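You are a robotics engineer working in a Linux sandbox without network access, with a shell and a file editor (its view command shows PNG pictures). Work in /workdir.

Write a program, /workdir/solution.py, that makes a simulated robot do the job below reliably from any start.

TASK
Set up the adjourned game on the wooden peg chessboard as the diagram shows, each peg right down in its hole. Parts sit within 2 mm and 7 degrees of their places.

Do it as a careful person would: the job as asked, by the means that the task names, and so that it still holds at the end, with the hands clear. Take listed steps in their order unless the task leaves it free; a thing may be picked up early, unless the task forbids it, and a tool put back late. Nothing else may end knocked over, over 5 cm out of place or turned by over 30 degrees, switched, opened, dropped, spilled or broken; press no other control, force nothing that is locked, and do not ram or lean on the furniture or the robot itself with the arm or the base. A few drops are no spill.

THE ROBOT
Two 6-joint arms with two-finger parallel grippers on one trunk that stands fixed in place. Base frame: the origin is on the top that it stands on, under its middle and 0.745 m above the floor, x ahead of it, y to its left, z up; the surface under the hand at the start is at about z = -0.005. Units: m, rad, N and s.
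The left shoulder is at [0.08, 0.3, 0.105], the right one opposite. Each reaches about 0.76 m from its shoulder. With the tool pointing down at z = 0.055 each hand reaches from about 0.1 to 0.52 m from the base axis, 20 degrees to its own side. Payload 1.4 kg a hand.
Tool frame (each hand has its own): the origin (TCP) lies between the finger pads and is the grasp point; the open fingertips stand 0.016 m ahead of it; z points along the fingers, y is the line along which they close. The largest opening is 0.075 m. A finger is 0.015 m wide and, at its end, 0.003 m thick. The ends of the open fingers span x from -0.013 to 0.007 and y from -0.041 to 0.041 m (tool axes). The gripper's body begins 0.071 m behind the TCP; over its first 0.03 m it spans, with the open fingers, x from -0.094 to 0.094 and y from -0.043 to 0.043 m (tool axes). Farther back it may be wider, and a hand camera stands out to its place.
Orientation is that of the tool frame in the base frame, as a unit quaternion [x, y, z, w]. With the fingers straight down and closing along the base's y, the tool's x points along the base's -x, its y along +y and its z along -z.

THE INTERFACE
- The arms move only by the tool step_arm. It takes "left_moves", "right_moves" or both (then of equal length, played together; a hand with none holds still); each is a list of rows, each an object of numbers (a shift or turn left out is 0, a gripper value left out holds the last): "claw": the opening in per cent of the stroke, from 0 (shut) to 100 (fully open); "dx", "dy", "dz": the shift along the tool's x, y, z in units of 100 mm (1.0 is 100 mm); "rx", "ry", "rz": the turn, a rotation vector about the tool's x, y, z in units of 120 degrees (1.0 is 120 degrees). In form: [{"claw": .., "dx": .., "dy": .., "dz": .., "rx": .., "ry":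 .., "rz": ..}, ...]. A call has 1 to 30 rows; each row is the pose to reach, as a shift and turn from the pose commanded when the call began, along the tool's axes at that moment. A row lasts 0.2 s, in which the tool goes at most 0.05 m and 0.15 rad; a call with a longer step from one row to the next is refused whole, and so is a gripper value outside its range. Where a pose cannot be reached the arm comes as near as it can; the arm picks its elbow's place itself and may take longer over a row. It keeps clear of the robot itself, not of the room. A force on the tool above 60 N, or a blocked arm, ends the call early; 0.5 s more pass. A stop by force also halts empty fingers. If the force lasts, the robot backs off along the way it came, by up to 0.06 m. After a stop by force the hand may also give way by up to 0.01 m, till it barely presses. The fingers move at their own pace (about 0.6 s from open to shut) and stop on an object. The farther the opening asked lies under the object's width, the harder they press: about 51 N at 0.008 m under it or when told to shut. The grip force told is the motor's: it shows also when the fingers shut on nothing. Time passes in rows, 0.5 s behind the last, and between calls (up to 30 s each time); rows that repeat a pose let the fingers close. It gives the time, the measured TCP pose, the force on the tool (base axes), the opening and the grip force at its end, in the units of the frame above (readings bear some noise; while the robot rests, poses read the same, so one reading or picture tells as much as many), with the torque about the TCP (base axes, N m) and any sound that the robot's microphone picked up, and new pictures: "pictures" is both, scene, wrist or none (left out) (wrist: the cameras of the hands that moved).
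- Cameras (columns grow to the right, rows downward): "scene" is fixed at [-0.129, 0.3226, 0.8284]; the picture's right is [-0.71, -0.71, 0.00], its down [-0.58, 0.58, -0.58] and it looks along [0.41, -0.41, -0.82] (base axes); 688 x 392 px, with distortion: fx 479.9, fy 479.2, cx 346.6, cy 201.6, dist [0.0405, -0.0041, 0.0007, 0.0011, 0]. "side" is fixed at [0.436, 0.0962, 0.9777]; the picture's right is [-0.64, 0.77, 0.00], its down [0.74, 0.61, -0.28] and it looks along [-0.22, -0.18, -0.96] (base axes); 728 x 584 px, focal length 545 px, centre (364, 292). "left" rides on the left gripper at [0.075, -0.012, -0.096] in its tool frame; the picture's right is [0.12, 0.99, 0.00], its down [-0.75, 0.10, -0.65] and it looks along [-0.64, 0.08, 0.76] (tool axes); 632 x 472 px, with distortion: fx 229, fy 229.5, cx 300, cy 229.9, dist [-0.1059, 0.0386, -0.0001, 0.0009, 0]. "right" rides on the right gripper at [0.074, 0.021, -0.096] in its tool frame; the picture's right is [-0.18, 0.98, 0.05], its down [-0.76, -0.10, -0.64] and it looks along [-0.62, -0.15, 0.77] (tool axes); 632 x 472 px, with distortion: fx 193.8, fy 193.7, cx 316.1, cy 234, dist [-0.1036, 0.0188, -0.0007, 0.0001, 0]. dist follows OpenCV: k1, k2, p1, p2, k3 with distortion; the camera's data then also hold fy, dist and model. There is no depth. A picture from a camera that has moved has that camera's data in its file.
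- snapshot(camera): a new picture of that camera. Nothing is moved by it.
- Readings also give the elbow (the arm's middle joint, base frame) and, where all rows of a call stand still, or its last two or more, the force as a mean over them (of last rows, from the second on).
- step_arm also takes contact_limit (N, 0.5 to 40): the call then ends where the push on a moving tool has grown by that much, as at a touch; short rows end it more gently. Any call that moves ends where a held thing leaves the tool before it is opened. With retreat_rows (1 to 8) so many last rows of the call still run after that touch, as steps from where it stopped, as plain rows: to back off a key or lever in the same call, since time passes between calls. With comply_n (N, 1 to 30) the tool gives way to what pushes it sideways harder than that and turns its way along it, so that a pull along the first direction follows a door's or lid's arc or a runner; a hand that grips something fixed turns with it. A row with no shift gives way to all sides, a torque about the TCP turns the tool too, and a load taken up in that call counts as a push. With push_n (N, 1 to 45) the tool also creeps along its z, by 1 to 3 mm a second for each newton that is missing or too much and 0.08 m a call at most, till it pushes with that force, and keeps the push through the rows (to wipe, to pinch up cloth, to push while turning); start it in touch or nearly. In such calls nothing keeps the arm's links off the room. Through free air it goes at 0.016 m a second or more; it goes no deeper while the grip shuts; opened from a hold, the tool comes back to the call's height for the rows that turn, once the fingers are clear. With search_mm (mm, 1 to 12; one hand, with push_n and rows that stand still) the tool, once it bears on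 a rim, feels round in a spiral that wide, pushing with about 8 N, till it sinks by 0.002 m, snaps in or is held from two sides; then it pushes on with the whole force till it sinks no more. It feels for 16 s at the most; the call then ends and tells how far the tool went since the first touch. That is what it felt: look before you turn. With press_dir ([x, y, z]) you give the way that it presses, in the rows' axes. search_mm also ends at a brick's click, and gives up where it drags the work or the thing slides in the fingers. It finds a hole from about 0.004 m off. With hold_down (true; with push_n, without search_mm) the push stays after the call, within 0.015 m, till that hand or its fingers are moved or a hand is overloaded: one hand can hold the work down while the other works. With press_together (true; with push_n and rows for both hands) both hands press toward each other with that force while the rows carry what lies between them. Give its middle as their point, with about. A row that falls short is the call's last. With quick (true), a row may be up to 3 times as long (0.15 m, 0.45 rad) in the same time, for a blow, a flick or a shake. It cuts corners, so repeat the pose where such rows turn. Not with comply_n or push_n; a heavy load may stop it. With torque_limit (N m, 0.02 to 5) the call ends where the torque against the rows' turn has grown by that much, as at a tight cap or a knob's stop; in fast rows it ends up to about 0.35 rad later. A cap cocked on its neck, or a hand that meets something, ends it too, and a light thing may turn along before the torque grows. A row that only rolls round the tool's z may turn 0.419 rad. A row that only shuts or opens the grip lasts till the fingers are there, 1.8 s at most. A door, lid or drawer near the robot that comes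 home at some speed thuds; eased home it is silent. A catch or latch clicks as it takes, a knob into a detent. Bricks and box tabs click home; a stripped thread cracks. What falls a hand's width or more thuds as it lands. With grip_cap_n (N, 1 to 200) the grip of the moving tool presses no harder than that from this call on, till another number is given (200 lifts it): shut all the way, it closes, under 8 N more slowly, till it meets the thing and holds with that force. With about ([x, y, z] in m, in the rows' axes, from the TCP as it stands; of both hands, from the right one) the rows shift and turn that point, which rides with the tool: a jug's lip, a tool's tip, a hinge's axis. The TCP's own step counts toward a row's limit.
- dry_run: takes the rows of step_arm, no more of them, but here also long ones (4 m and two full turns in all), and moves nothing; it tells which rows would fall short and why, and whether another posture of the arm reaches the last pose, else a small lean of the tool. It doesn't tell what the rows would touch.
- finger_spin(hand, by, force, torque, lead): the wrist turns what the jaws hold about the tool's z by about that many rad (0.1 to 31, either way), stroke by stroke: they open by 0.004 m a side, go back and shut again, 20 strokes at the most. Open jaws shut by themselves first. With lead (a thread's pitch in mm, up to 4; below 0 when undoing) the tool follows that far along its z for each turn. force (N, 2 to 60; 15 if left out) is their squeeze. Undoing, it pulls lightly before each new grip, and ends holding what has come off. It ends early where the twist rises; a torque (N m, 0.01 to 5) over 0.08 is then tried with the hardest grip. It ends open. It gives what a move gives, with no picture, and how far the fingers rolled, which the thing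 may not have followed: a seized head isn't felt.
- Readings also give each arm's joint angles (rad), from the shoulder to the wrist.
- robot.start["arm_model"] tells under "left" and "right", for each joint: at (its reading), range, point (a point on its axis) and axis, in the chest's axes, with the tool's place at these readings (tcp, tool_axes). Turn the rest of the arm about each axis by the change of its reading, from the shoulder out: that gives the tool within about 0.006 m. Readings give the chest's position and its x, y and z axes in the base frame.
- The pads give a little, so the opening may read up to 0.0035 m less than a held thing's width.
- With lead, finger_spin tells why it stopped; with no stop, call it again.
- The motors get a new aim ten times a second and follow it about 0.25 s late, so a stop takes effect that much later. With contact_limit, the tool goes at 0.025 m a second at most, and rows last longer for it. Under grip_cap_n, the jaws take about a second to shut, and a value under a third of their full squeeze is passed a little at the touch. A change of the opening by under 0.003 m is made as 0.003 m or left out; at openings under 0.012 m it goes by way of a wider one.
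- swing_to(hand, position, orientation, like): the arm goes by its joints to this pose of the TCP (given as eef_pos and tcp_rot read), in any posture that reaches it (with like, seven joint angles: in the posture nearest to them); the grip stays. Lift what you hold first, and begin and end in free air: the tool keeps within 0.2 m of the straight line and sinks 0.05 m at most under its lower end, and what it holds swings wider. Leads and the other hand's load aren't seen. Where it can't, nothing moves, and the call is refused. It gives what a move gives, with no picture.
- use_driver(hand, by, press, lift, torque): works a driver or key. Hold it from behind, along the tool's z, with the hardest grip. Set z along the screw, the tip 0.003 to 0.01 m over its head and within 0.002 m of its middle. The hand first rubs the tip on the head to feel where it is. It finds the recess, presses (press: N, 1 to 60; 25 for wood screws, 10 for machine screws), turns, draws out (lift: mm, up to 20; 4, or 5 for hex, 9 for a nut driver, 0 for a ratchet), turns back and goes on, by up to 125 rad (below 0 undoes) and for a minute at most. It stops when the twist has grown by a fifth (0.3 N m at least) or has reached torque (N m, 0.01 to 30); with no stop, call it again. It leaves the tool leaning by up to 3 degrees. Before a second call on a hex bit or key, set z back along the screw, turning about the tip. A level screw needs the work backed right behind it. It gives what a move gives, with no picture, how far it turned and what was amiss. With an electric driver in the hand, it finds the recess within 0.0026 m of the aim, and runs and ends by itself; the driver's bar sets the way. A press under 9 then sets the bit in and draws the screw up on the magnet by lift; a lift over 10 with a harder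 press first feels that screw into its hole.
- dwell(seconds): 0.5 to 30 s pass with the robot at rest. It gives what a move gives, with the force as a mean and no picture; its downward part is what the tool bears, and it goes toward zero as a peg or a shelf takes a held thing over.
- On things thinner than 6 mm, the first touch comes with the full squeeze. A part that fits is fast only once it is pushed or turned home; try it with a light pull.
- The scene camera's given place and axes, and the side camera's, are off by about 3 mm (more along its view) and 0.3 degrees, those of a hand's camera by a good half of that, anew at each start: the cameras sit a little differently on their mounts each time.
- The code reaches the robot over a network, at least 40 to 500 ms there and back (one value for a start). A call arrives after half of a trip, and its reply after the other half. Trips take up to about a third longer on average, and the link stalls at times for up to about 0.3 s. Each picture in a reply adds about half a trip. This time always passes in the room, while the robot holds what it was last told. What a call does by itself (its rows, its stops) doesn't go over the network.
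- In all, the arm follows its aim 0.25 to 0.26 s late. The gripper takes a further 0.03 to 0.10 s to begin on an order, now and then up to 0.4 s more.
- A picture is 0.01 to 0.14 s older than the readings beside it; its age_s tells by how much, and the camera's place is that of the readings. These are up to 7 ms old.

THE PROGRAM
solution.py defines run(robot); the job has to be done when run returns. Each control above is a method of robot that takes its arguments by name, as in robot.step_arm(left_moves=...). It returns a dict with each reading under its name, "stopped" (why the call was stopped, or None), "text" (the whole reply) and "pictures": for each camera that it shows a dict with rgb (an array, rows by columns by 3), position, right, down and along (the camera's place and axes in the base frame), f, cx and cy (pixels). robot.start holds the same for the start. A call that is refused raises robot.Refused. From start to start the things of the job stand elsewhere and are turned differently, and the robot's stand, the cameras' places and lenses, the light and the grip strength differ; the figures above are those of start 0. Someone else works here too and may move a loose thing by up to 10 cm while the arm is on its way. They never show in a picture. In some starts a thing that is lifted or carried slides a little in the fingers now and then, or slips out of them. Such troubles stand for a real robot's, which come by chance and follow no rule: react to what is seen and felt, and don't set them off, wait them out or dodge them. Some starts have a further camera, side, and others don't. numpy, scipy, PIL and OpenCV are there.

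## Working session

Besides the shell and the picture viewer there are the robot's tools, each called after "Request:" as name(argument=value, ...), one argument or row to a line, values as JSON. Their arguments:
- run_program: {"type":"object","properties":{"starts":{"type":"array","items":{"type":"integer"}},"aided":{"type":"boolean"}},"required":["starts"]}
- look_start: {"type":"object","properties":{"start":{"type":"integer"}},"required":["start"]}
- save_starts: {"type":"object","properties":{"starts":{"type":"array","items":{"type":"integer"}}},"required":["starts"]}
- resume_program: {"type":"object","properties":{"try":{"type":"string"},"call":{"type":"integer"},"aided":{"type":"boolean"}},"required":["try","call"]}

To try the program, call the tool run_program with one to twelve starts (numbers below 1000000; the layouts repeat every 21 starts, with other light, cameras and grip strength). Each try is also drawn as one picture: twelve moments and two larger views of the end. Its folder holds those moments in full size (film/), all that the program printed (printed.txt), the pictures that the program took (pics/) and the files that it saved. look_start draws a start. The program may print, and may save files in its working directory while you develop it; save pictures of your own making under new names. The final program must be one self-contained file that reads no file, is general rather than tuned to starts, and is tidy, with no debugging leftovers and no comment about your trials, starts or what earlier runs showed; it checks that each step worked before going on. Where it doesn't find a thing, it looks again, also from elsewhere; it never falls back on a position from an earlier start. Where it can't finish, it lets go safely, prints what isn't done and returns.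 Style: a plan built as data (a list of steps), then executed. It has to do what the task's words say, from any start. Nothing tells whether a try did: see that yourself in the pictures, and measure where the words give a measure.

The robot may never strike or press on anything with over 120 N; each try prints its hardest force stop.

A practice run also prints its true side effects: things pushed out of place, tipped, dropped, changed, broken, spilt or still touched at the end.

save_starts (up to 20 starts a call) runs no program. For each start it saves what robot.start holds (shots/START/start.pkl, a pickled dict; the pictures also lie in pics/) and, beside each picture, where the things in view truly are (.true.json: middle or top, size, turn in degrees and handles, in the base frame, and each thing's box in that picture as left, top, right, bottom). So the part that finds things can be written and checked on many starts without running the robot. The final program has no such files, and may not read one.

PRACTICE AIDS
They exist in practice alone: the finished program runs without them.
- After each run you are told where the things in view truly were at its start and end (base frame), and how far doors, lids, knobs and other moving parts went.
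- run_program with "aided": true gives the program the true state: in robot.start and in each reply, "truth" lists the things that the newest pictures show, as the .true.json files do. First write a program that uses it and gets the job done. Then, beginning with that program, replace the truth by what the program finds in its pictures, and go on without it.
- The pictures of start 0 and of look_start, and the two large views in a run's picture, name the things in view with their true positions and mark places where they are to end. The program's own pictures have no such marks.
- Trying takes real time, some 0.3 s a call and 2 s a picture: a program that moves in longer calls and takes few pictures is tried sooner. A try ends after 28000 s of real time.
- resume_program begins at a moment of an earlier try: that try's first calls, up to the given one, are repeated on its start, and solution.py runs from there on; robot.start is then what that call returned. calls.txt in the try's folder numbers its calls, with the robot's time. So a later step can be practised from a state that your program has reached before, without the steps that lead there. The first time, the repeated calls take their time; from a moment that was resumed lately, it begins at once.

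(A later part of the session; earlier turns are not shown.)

View /workdir/v/a.png

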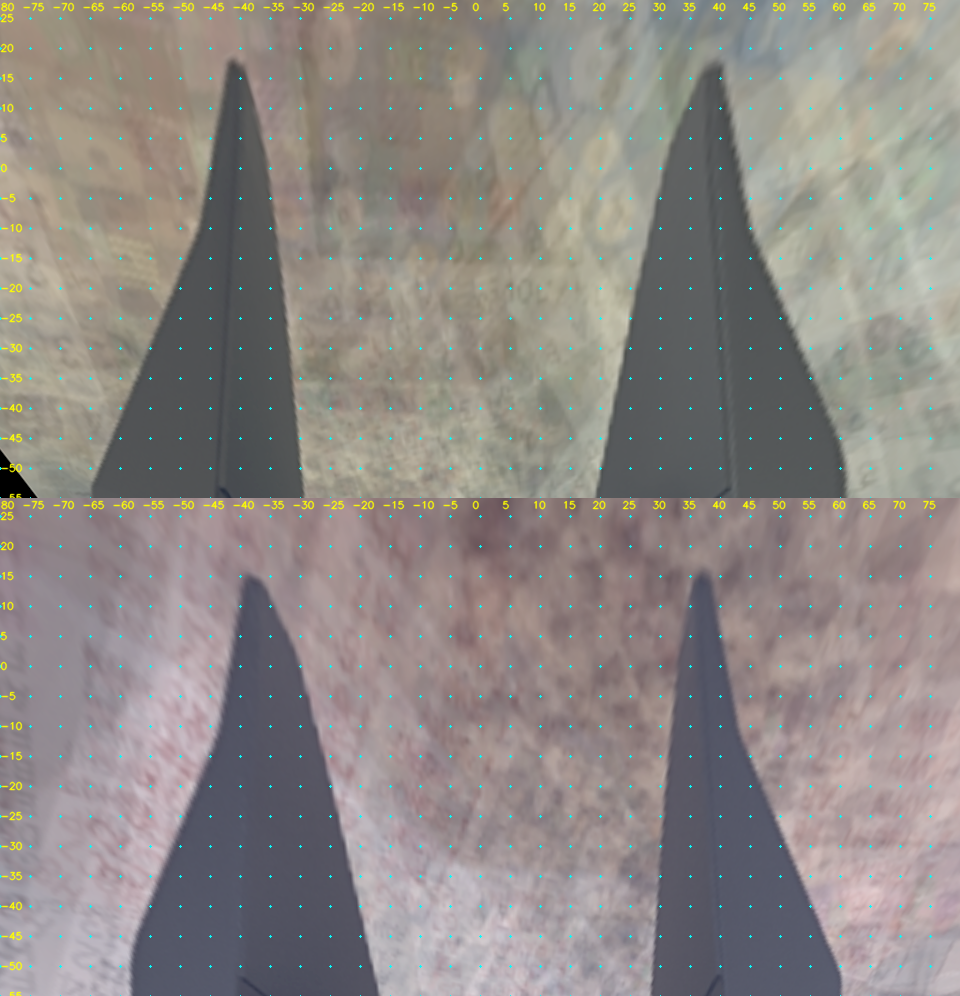

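View /workdir/v/b.png

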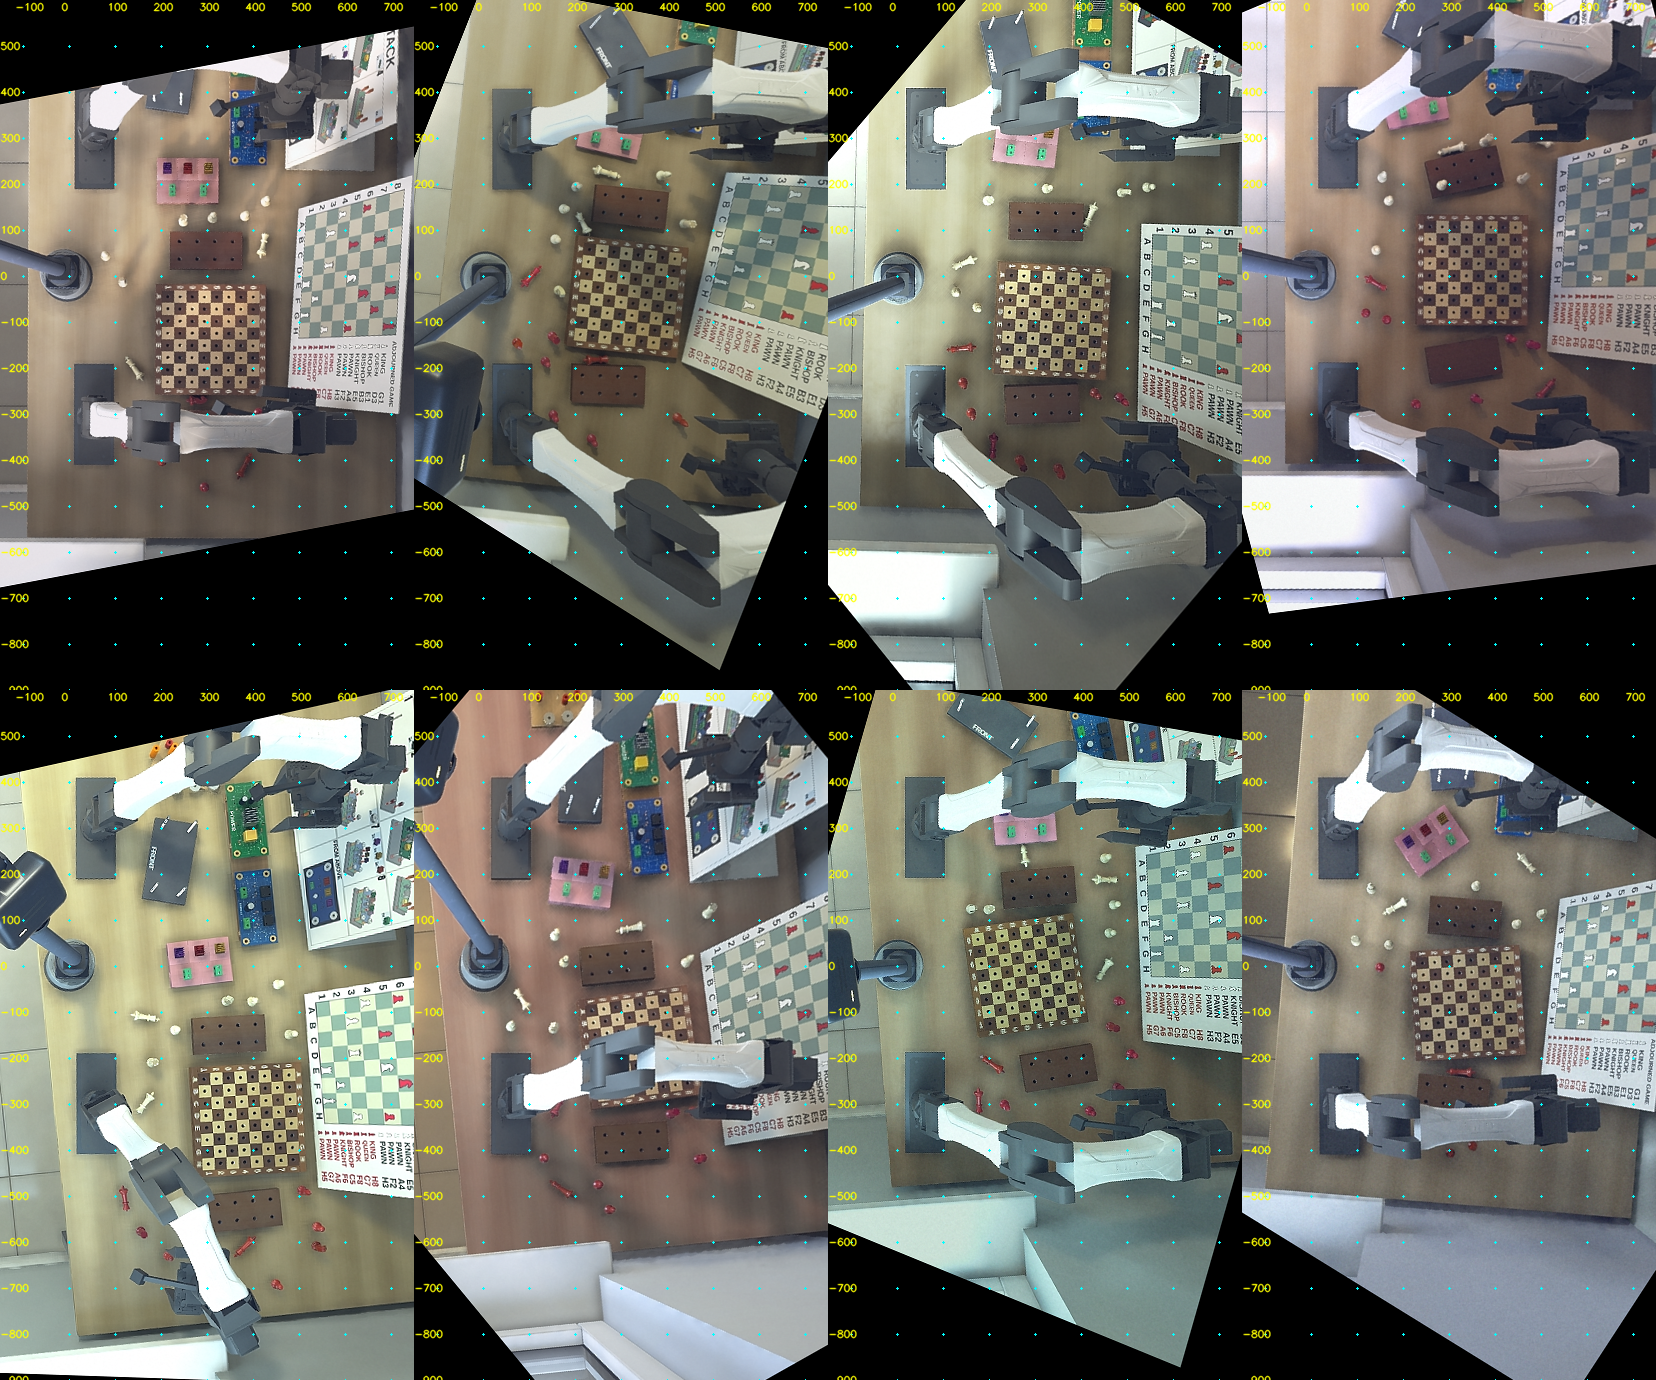

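```bash
cd /workdir && ls -la . dev runs
```

```text
.:
total 40
drwxr-xr-x  8 agent agent 4096 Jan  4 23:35 .
drwxr-xr-x 22 root  root  4096 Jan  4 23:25 ..
drwxr-xr-x  3 agent agent 4096 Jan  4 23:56 dev
drwxr-xr-x  2 agent agent 4096 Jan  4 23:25 pics
drwxr-xr-x 11 agent agent 4096 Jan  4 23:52 runs
drwxr-xr-x 34 agent agent 4096 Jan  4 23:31 shots
-rw-r--r--  1 agent agent 2325 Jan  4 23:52 solution.py
drwxr-xr-x  3 agent agent 4096 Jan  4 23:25 start0
drwxr-xr-x  2 agent agent 4096 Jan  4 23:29 v

dev:
total 92
drwxr-xr-x 3 agent agent  4096 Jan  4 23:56 .
drwxr-xr-x 8 agent agent  4096 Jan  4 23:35 ..
drwxr-xr-x 2 agent agent  4096 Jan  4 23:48 __pycache__
-rw-r--r-- 1 agent agent   636 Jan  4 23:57 a.py
-rw-r--r-- 1 agent agent  1463 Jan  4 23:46 b.py
-rw-r--r-- 1 agent agent  2663 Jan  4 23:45 brd.py
-rw-r--r-- 1 agent agent 45014 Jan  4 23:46 cal.pkl
-rw-r--r-- 1 agent agent  2049 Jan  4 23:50 common.py
-rw-r--r-- 1 agent agent  2651 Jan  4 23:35 geo.py
-rw-r--r-- 1 agent agent   920 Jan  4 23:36 plot.py
-rw-r--r-- 1 agent agent  4316 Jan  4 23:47 rig.py
-rw-r--r-- 1 agent agent   917 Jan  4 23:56 shapes.py

runs:
total 44
drwxr-xr-x 11 agent agent 4096 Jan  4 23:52 .
drwxr-xr-x  8 agent agent 4096 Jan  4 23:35 ..
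drwxr-xr-x  3 agent agent 4096 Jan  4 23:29 002_start1
drwxr-xr-x  4 agent agent 4096 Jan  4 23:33 004_start0
drwxr-xr-x  4 agent agent 4096 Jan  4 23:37 005_start0
drwxr-xr-x  4 agent agent 4096 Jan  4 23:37 005_start14
drwxr-xr-x  4 agent agent 4096 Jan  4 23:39 006_start0
drwxr-xr-x  4 agent agent 4096 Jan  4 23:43 007_start1
drwxr-xr-x  4 agent agent 4096 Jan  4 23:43 007_start5003
drwxr-xr-x  4 agent agent 4096 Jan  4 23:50 008_start1
drwxr-xr-x  4 agent agent 4096 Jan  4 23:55 009_start5003
```

```bash
cd /workdir/dev && cat common.py geo.py brd.py
```

```text
import pickle, json, glob, numpy as np, cv2
def load(s): return pickle.load(open(f'/workdir/shots/{s}/start.pkl','rb'))
def truth(s):
    out=[]
    for f in sorted(glob.glob(f'/workdir/shots/{s}/pics/*.true.json')):
        for t in json.load(open(f))['things']:
            if not any(o['name']==t['name'] and o.get('centre')==t.get('centre') for o in out): out.append(t)
    return out
def sheet(ims,cols,path,scale=1):
    h=max(i.shape[0] for i in ims); w=max(i.shape[1] for i in ims)
    rows=(len(ims)+cols-1)//cols
    S=np.zeros((rows*h,cols*w,3),np.uint8)
    for k,i in enumerate(ims):
        if i.ndim==2: i=np.dstack([i]*3)
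        S[k//cols*h:k//cols*h+i.shape[0],k%cols*w:k%cols*w+i.shape[1]]=i
    if scale!=1: S=cv2.resize(S,None,fx=scale,fy=scale,interpolation=cv2.INTER_AREA if scale<1 else cv2.INTER_CUBIC)
    cv2.imwrite(path,S[...,::-1])
def snaps(run,cam=None):
    L=pickle.load(open(f'/workdir/runs/{run}/log.pkl','rb'))
    return L[0][2],[(k['camera'],r['pictures'][k['camera']],r['last']) for n,k,r,*_ in L if n=='snapshot' and cam in(None,k['camera'])]
def crop(rgb,c,r,k,gamma=1):
    M=np.float32([[k,0,-(c[0]-r)*k],[0,k,-(c[1]-r)*k]])
    im=cv2.warpAffine(rgb,M,(int(2*r*k),int(2*r*k)),flags=cv2.INTER_CUBIC)
    return (255*(im/255.)**gamma).astype('u1')
def plane(v,T,xr,yr,k,step=10,gamma=.6):
    "picture on the plane z=0 of T; x right, y up; mm grid"
    X,Y=np.meshgrid(np.arange(xr[0],xr[1],1/k),np.arange(yr[1],yr[0],-1/k))
    P=np.dstack([X,Y,X*0])/1000@T[:3,:3].T+T[:3,3]; uv=v.project(P).astype('f4')
    im=(255*(cv2.remap(v.rgb,uv[...,0],uv[...,1],cv2.INTER_CUBIC)/255.)**gamma).astype('u1')
    for x in range(-(-xr[0]//step)*step,xr[1],step):
        cv2.putText(im,str(x),(int((x-xr[0])*k)-8,10),0,.33,(255,255,0),1,16)
        for y in range(-(-yr[0]//step)*step,yr[1],step):
            cv2.drawMarker(im,(int((x-xr[0])*k),int((yr[1]-y)*k)),(0,255,255),0,3)
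    for y in range(-(-yr[0]//step)*step,yr[1],step): cv2.putText(im,str(y),(0,int((yr[1]-y)*k)+3),0,.33,(255,255,0),1,16)
    return im
import numpy as np, cv2
from scipy.spatial.transform import Rotation as Rot
from scipy.spatial import cKDTree
from scipy.optimize import least_squares
def pose(R=None,p=(0,0,0)):
    T=np.eye(4); T[:3,3]=p
    if R is not None: T[:3,:3]=R
    return T
def rot(v): return cv2.Rodrigues(np.asarray(v,float))[0]
def rotvec(R): return Rot.from_matrix(R).as_rotvec()
inv=np.linalg.inv
def apply(T,P): return np.asarray(P)@T[:3,:3].T+T[:3,3]
class View:
    def __init__(s,p):
        s.rgb=np.asarray(p['rgb']); s.f=np.array([p['f'],p.get('fy',p['f'])]); s.c=np.array([p['cx'],p['cy']])
        s.dist=np.array(p.get('dist',np.zeros(5)),float)
        s.T=pose(Rot.from_matrix(np.array([p['right'],p['down'],p['along']]).T).as_matrix(),p['position'])
        s.K=np.array([[s.f[0],0,s.c[0]],[0,s.f[1],s.c[1]],[0,0,1]])
    def pix(s,Q):
        z=np.maximum(Q[...,2],1e-4); x=Q[...,0]/z; y=Q[...,1]/z; r2=x*x+y*y
        k1,k2,p1,p2,k3=s.dist; g=1+r2*(k1+r2*(k2+r2*k3))
        return np.stack([x*g+2*p1*x*y+p2*(r2+2*x*x),y*g+p1*(r2+2*y*y)+2*p2*x*y],-1)*s.f+s.c
    def project(s,P): return s.pix(apply(inv(s.T),P))
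    def norm(s,uv):
        uv=np.asarray(uv,float)
        return cv2.undistortPointsIter(uv.reshape(-1,1,2),s.K,s.dist,None,None,(3,60,1e-6)).reshape(uv.shape)
    def sample(s,img,P):
        uv=s.project(P).astype(np.float32)
        return cv2.remap(img,uv[...,0],uv[...,1],cv2.INTER_LINEAR)
J=[0,1,3,4,5,6]
class Kin:
    def __init__(s,start,side):
        m=start['arm_model'][side]; ch=np.array([0,0,.105])
        s.at=np.array(m['at'])[J]; s.pt=np.array(m['point'])[J]+ch; s.ax=np.array(m['axis'])[J]; s.ax/=np.linalg.norm(s.ax,axis=1)[:,None]
        s.rng=np.array(m['range'])[J]; s.T0=pose(Rot.from_matrix(np.array(m['tool_axes']).T).as_matrix(),np.array(m['tcp'])+ch)
    def chain(s,q):
        T=np.eye(4); P=[];A=[]
        for i in range(6):
            P.append(apply(T,s.pt[i])); A.append(T[:3,:3]@s.ax[i])
            R=rot(s.ax[i]*(q[i]-s.at[i])); T=T@pose(R,s.pt[i]-R@s.pt[i])
        return T@s.T0,np.array(P),np.array(A)
    def fk(s,q): return s.chain(q)[0]
    def ik(s,G,q,clip=True):
        q=np.array(q,float)
        for _ in range(60):
            T,P,A=s.chain(q); e=np.r_[G[:3,3]-T[:3,3],.2*rotvec(G[:3,:3]@T[:3,:3].T)]
            if np.linalg.norm(e)<1e-6: break
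            Jm=np.r_[np.cross(A,T[:3,3]-P).T,.2*A.T]; d=np.linalg.solve(Jm.T@Jm+1e-6*np.eye(6),Jm.T@e)
            q=q+d*min(1,.4/np.abs(d).max())
            if clip: q=np.clip(q,s.rng[:,0],s.rng[:,1])
        return q,np.linalg.norm(e)
def read_pose(r,side): return pose(Rot.from_quat(r[side+'_tcp_rot']).as_matrix(),r[side+'_eef_pos'])
from geo import *
SQ=.026
def track(v,B,reach=.010,rounds=3,SQ=SQ):
    """B: board pose in the frame of v.T. returns camera pose in board frame"""
    grey=v.rgb.astype(np.float32)@np.float32([.45,.55,0])
    C=inv(B)@v.T; res=.0007; h=11
    k=np.arange(-h,h+1); tpl=np.outer(np.tanh(k/1.5),np.tanh(k/1.5)).astype(np.float32)
    ij=np.array([(i,j) for i in range(-3,4) for j in range(-3,4)])
    for it in range(rounds):
        m=int((reach if it==0 else .003)/res); g=np.arange(-h-m,h+m+1)*res; X,Y=np.meshgrid(g,g)
        Ci=inv(C); P=[];U=[]
        for i,j in ij:
            Q=apply(Ci,np.dstack([X+i*SQ,Y+j*SQ,X*0])); uv=v.pix(Q).astype(np.float32); c=uv[h+m,h+m]
            if not(8<c[0]<v.rgb.shape[1]-8 and 8<c[1]<v.rgb.shape[0]-8) or Q[h+m,h+m,2]<.35*np.linalg.norm(Q[h+m,h+m]): continue
            im=cv2.remap(grey,uv[...,0],uv[...,1],cv2.INTER_LINEAR)
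            s=cv2.matchTemplate(im,tpl*(-1 if (i+j)%2==0 else 1),cv2.TM_CCOEFF_NORMED)
            y,x=np.unravel_index(s.argmax(),s.shape)
            if s[y,x]<(.75 if it==0 else .9) or min(x,y)==0 or max(x,y)==2*m: continue
            dx=(s[y,x+1]-s[y,x-1])/(2*(2*s[y,x]-s[y,x+1]-s[y,x-1])); dy=(s[y+1,x]-s[y-1,x])/(2*(2*s[y,x]-s[y+1,x]-s[y-1,x]))
            P.append([i*SQ,j*SQ,0]); U.append(v.pix(apply(Ci,[i*SQ+(x+dx-m)*res,j*SQ+(y+dy-m)*res,0])))
        if len(P)<6: return None
        P=np.array(P);U=np.array(U)
        f=lambda x:(v.pix(apply(pose(rot(x[:3]),x[3:])@Ci,P))-U).ravel()
        r=least_squares(f,np.zeros(6),loss='soft_l1',f_scale=.3,x_scale=[1,1,1,.1,.1,.1])
        C=inv(pose(rot(r.x[:3]),r.x[3:])@Ci)
    return C,len(P),np.sqrt(np.mean(r.fun**2))
def coarse(v,z=.017):
    res=.00325; X,Y=np.meshgrid(np.arange(0,.7,res),np.arange(-.7,.7,res))
    Q=apply(inv(v.T),np.dstack([X,Y,X*0+z])); uv=v.pix(Q).astype(np.float32); uv[Q[...,2]<.4*np.linalg.norm(Q,axis=2)]=-9
    g=cv2.remap(np.log(cv2.GaussianBlur(v.rgb.astype(np.float32),(0,0),1)@np.float32([.45,.55,0])+10),uv[...,0],uv[...,1],cv2.INTER_LINEAR)
    g=np.tanh((g-cv2.GaussianBlur(g,(0,0),6))/.25); k=np.arange(-46,47)*res; x,y=np.meshgrid(k,k); best=(0,)
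    for sc in (.94,1,1.06):
      for a in np.radians(np.arange(-135,-45,3)):
        u=(x*np.cos(a)+y*np.sin(a))/SQ/sc; w=(-x*np.sin(a)+y*np.cos(a))/SQ/sc
        t=-np.tanh(3*np.sin(np.pi*u))*np.tanh(3*np.sin(np.pi*w))*(np.maximum(abs(u),abs(w))<4)
        s=cv2.filter2D(g,-1,(t/np.sum(t*t)).astype(np.float32)); i=np.abs(s).argmax()
        if abs(s.flat[i])>best[0]:
            p=np.array([X.flat[i],Y.flat[i],z]); p=v.T[:3,3]+(p-v.T[:3,3])/sc
            best=(abs(s.flat[i]),pose(rot([0,0,a+(s.flat[i]<0)*np.pi/2]),p))
    return best
```

```bash
cd /workdir/dev && cat rig.py shapes.py; cat ../solution.py
```

```text
from geo import *
import pickle,time
np.set_printoptions(precision=2,suppress=True,linewidth=180)
def down(yaw,tilt=0,side=0):
    return (Rot.from_euler('z',yaw,degrees=True)*Rot.from_quat([0,1,0,0])*Rot.from_euler('YX',[tilt,side],degrees=True)).as_matrix()
class Rig:
    def __init__(s,robot):
        s.r=robot; s.log=[('start',{},robot.start,{})]; s.last=dict(robot.start)
        st=robot.start if 'arm_model' in robot.start else pickle.load(open('/workdir/shots/0/start.pkl','rb'))
        s.K={h:Kin(st,h) for h in('left','right')}; s.cmd={}; s.qc={}
        for h in s.K: s.sync(h)
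    def sync(s,h):
        T=read_pose(s.last,h); s.cmd[h]=T; s.qc[h]=s.q(h)
        s.call('swing_to',hand=h,position=T[:3,3].tolist(),orientation=Rot.from_matrix(T[:3,:3]).as_quat().tolist())
    def call(s,name,**k):
        r=getattr(s.r,name)(**k); s.log.append((name,k,r,dict(s.qc))); s.last.update({a:b for a,b in r.items() if a!='pictures'})
        if r['stopped']: print('STOP',r['stopped'])
        return r
    def q(s,h): return s.K[h].ik(read_pose(s.last,h),np.array(s.last[h+'_joint angles'])[J],False)[0]
    def rows(s,h,qs,claw=None):
        out=[]
        for q in qs:
            D=inv(s.cmd[h])@s.K[h].fk(q); v=np.r_[D[:3,3]*10,rotvec(D[:3,:3])/np.radians(120)]
            out.append(dict(zip(('dx','dy','dz','rx','ry','rz'),v.tolist())))
        if claw is not None: out[0]['claw']=claw
        s.cmd[h]=s.K[h].fk(qs[-1]); s.qc[h]=np.array(qs[-1]); return out
    def play(s,d,claw=None,**k): return s.call('step_arm',**{h+'_moves':s.rows(h,qs,claw) for h,qs in d.items()},**k)
    def solve(s,h,T):
        q,e=s.K[h].ik(T,s.qc[h])
        if e>1e-3: print('ik short',h,e,q)
        return q
    def go(s,d,claw=None,**k):
        Q={h:(s.solve(h,T) if np.ndim(T)==2 else T) for h,T in d.items()}
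        n=int(max(max(np.abs(Q[h]-s.qc[h]).max()/.07,1) for h in Q))+1
        P={h:[s.qc[h]+(Q[h]-s.qc[h])*(i+1)/n for i in range(n)] for h in Q}
        for a in range(0,n,30): r=s.play({h:P[h][a:a+30] for h in P},claw,**(k if a+30>=n else {}))
        return r
    def snap(s,c):
        r=s.call('snapshot',camera=c); r['last']=dict(s.last); return View(r['pictures'][c])
    def save(s): pickle.dump(s.log,open('log.pkl','wb'))
from brd import *
DB=np.array([8,17,-13,12,11,12])*1e-3
class Cal:
    W=np.r_[[.035]*6,[.004]*3,[.003]*3,[.02]*3,[.005]*3,[.003]*6]
    def __init__(s,g,h,B,M): s.g,s.h,s.B,s.M=g,h,B,M; s.K=g.K[h]; s.x=np.zeros(24); s.D=[]
    def fk(s,q,qc=None,x=None):
        x=s.x if x is None else x
        return pose(rot(x[12:15]),x[15:18])@s.K.fk(q+x[:6]+(0 if qc is None else x[18:24]*np.tanh((qc-q)/.003)))
    def cam(s,x=None):
        x=s.x if x is None else x
        return pose(rot(x[6:9]),x[9:12])@s.M
    def ik(s,T):
        q,e=s.K.ik(inv(pose(rot(s.x[12:15]),s.x[15:18]))@T,s.g.qc[s.h],False); q=q-s.x[:6]
        if e>1e-4 or (q>s.K.rng[:,1]).any() or (q<s.K.rng[:,0]).any(): print('ik bad',e,q)
        return q
    def look(s,fit=True):
        v=s.g.snap(s.h); q=s.K.ik(v.T@inv(s.M),s.g.q(s.h),False)[0]; qc=s.g.qc[s.h]; v.T=s.fk(q,qc)@s.cam(); v.q=q; v.ok=False
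        t=track(v,s.B if len(s.D)>1 else coarse(v)[1])
        if t and t[1]>10 and np.linalg.norm((s.B@t[0]-v.T)[:3,3])<.025:
            v.T=s.B@t[0]; v.ok=True
            if fit:
                s.D.append((q,qc,v.T))
                def res(x):
                    o=[]
                    for q,qc,C in s.D:
                        E=s.M@inv(s.fk(q,qc,x)@s.cam(x))@C@inv(s.M); o+=[*E[:3,3]/.0006,*rotvec(E[:3,:3])/.002]
                    return np.r_[o,x/s.W]
                s.x=least_squares(res,s.x,x_scale=s.W).x
        else: print('no board',t and t[1:])
        v.tool=v.T@inv(s.cam()); s.g.log[-1][2]['last'].update(T=v.T,tool=v.tool,ok=v.ok)
        return v
    def go(s,T,**k): return s.g.go({s.h:s.ik(T)},**k)
    def fine(s,T,amp=1.5,n=8,**k):
        q=s.ik(T); return s.g.play({s.h:[q]+[q+(-1)**i*amp*(1-i/n)*DB for i in range(n+1)]},**k)
    def line(s,T,step=.01,**k):
        A=s.fk(s.g.qc[s.h]); n=int(np.linalg.norm((T-A)[:3,3])/step)+1
        return s.g.play({s.h:[s.ik(pose(T[:3,:3],A[:3,3]+(T-A)[:3,3]*(i+1)/n)) for i in range(n)]},**k)
    def claw(s,c,**k):
        r=s.g.play({s.h:[s.g.qc[s.h]]*2},claw=c,**k); return r[s.h+'_grip_width'],r[s.h+'_grip_force']
# (height above the peg's tip, radius) in mm
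FOOT=[(0,1.3),(2,2.1),(4,2.75),(9,2.75),(9,9.7),(11.6,10),(13.6,8.3),(14.2,7.9),(15.2,8.6),(17.2,6.7)]
PROFILE={
 'pawn':FOOT+[(20,4.9),(26,3.7),(26,6.1),(27.5,6.1),(28.3,3.3),(30.2,4.9),(33.3,5.7),(36.2,4.9),(38.2,2.9),(39,.5)],
 'rook':FOOT+[(32.5,5.8),(34,7.4),(45,7.4)],
 'knight':FOOT+[(19,6.7)],
 'bishop':FOOT+[(20,5.4),(31.7,3.9),(32,6.8),(33.5,6.8),(34,3.7),(37,5.4),(41,6.15),(45,4.6),(48,2.4),(49.3,1.2),(50.4,1.8),(52,.3)],
 'queen':FOOT+[(20.5,5.4),(37.2,4),(37.5,7),(39,7),(39.5,4),(44,4.6),(51,6.8),(52.5,6.7),(53.8,1.4),(55.5,1.7),(57,.5)],
 'king':FOOT+[(20.5,5.5),(39.7,4.2),(40,7),(41.5,7),(42,4.2),(46,4.9),(53,6.7),(54.3,6),(55.5,1.8),(60,2.4),(64,1.4)]}
HORSE=[(-6.4,19),(-7.6,29),(-6.9,36),(-3.9,42.7),(.4,45),(2,47.7),(3.3,43.8),(9.9,36.4),(10,34),(8,33),(3.8,34),(2,33.6),(1.9,31.2),(6.4,23.5),(6.4,19)]  # x,z ; thickness 10, nose +x = truth yaw
import sys; sys.path.insert(0,'/workdir/dev')
from rig import *
def run(robot):
    g=Rig(robot); H=('left','right'); B=pose(rot([0,0,-np.pi/2]),[.345,.01,.016])
    M={h:inv(read_pose(robot.start,h))@View(robot.start['pictures'][h]).T for h in H}
    L,R=[Cal(g,h,B,M[h]) for h in H]; rng=np.random.default_rng(0)
    def tag(t): g.log[-1][2]['last']['tag']=t
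    try:
        for y,t,p in [(50,-10,[.35,-.08,.13]),(100,0,[.33,-.06,.09]),(0,0,[.33,.02,.08]),(50,-30,[.40,.03,.12]),(40,10,[.28,-.06,.09]),(90,0,[.42,-.1,.1])]:
            R.go(pose(down(y,t),p),claw=50); R.look()
        T0=pose(down(40),[.36,.02,.06]); R.go(T0)
        for amp,n in ((1.5,8),(2.6,16)):
            E=[]
            for i in range(8):
                T=pose(None,rng.uniform(-.004,.004,3))@T0; R.fine(T,amp,n); v=R.look(False); E.append(np.r_[(inv(T)@v.tool)[:3,3],(inv(R.fk(v.q))@v.tool)[:3,3]]*1000)
            print('vs cmd | vs reading',np.mean(E,0),np.std(E,0))
        def side(name,p,yaw,d=.075,z=.03):
            Rm=down(yaw,-58); c=np.array([p[0]-d*np.cos(np.radians(yaw)),p[1]-d*np.sin(np.radians(yaw)),z])
            T=pose(Rm,c-Rm@R.cam()[:3,3]); U=pose(None,[0,0,.07])@T
            R.go(U,claw=100); R.line(T); R.fine(T); R.look(False); tag(name); R.line(U)
        R.go(pose(down(20),[.36,-.2,.12]))
        side('N',[.353,-.265],-15); side('N',[.353,-.265],75); side('N',[.353,-.265],30); side('R',[.472,-.15],85,.065); side('P',[.428,-.138],100,.075,.04)
        R.go(pose(down(60,-30),[.25,-.1,.13])); side('B',[.118,-.082],80)
        R.go(pose(down(60,0),[.2,-.05,.11]))
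        for name,p,az,Lc in (('Q',[.141,-.018],-30,.018),('K',[.508,-.246],51,.016)):
            u=np.array([np.cos(np.radians(az)),np.sin(np.radians(az))])
            T=lambda s,z:pose(down(az),[*(p+u*s),z])
            R.go(T(.05,.1),claw=70); R.line(T(.05,.065)); R.look(False); tag(name)
            R.line(T(Lc,.065),claw=45); R.line(T(Lc,.025)); R.fine(T(Lc,.016)); R.look(False); tag(name)
            print(R.claw(0,grip_cap_n=20)); R.line(T(Lc,.06)); R.look(False); tag(name)
            R.line(T(Lc,.03))
            for c in (4,2,1):
                print(c,R.claw(0,grip_cap_n=c)); g.call('dwell',seconds=1); R.look(False); tag(name)
            R.fine(T(Lc,.017)); R.claw(45,grip_cap_n=200); R.line(T(Lc,.1))
    finally: g.save()
```

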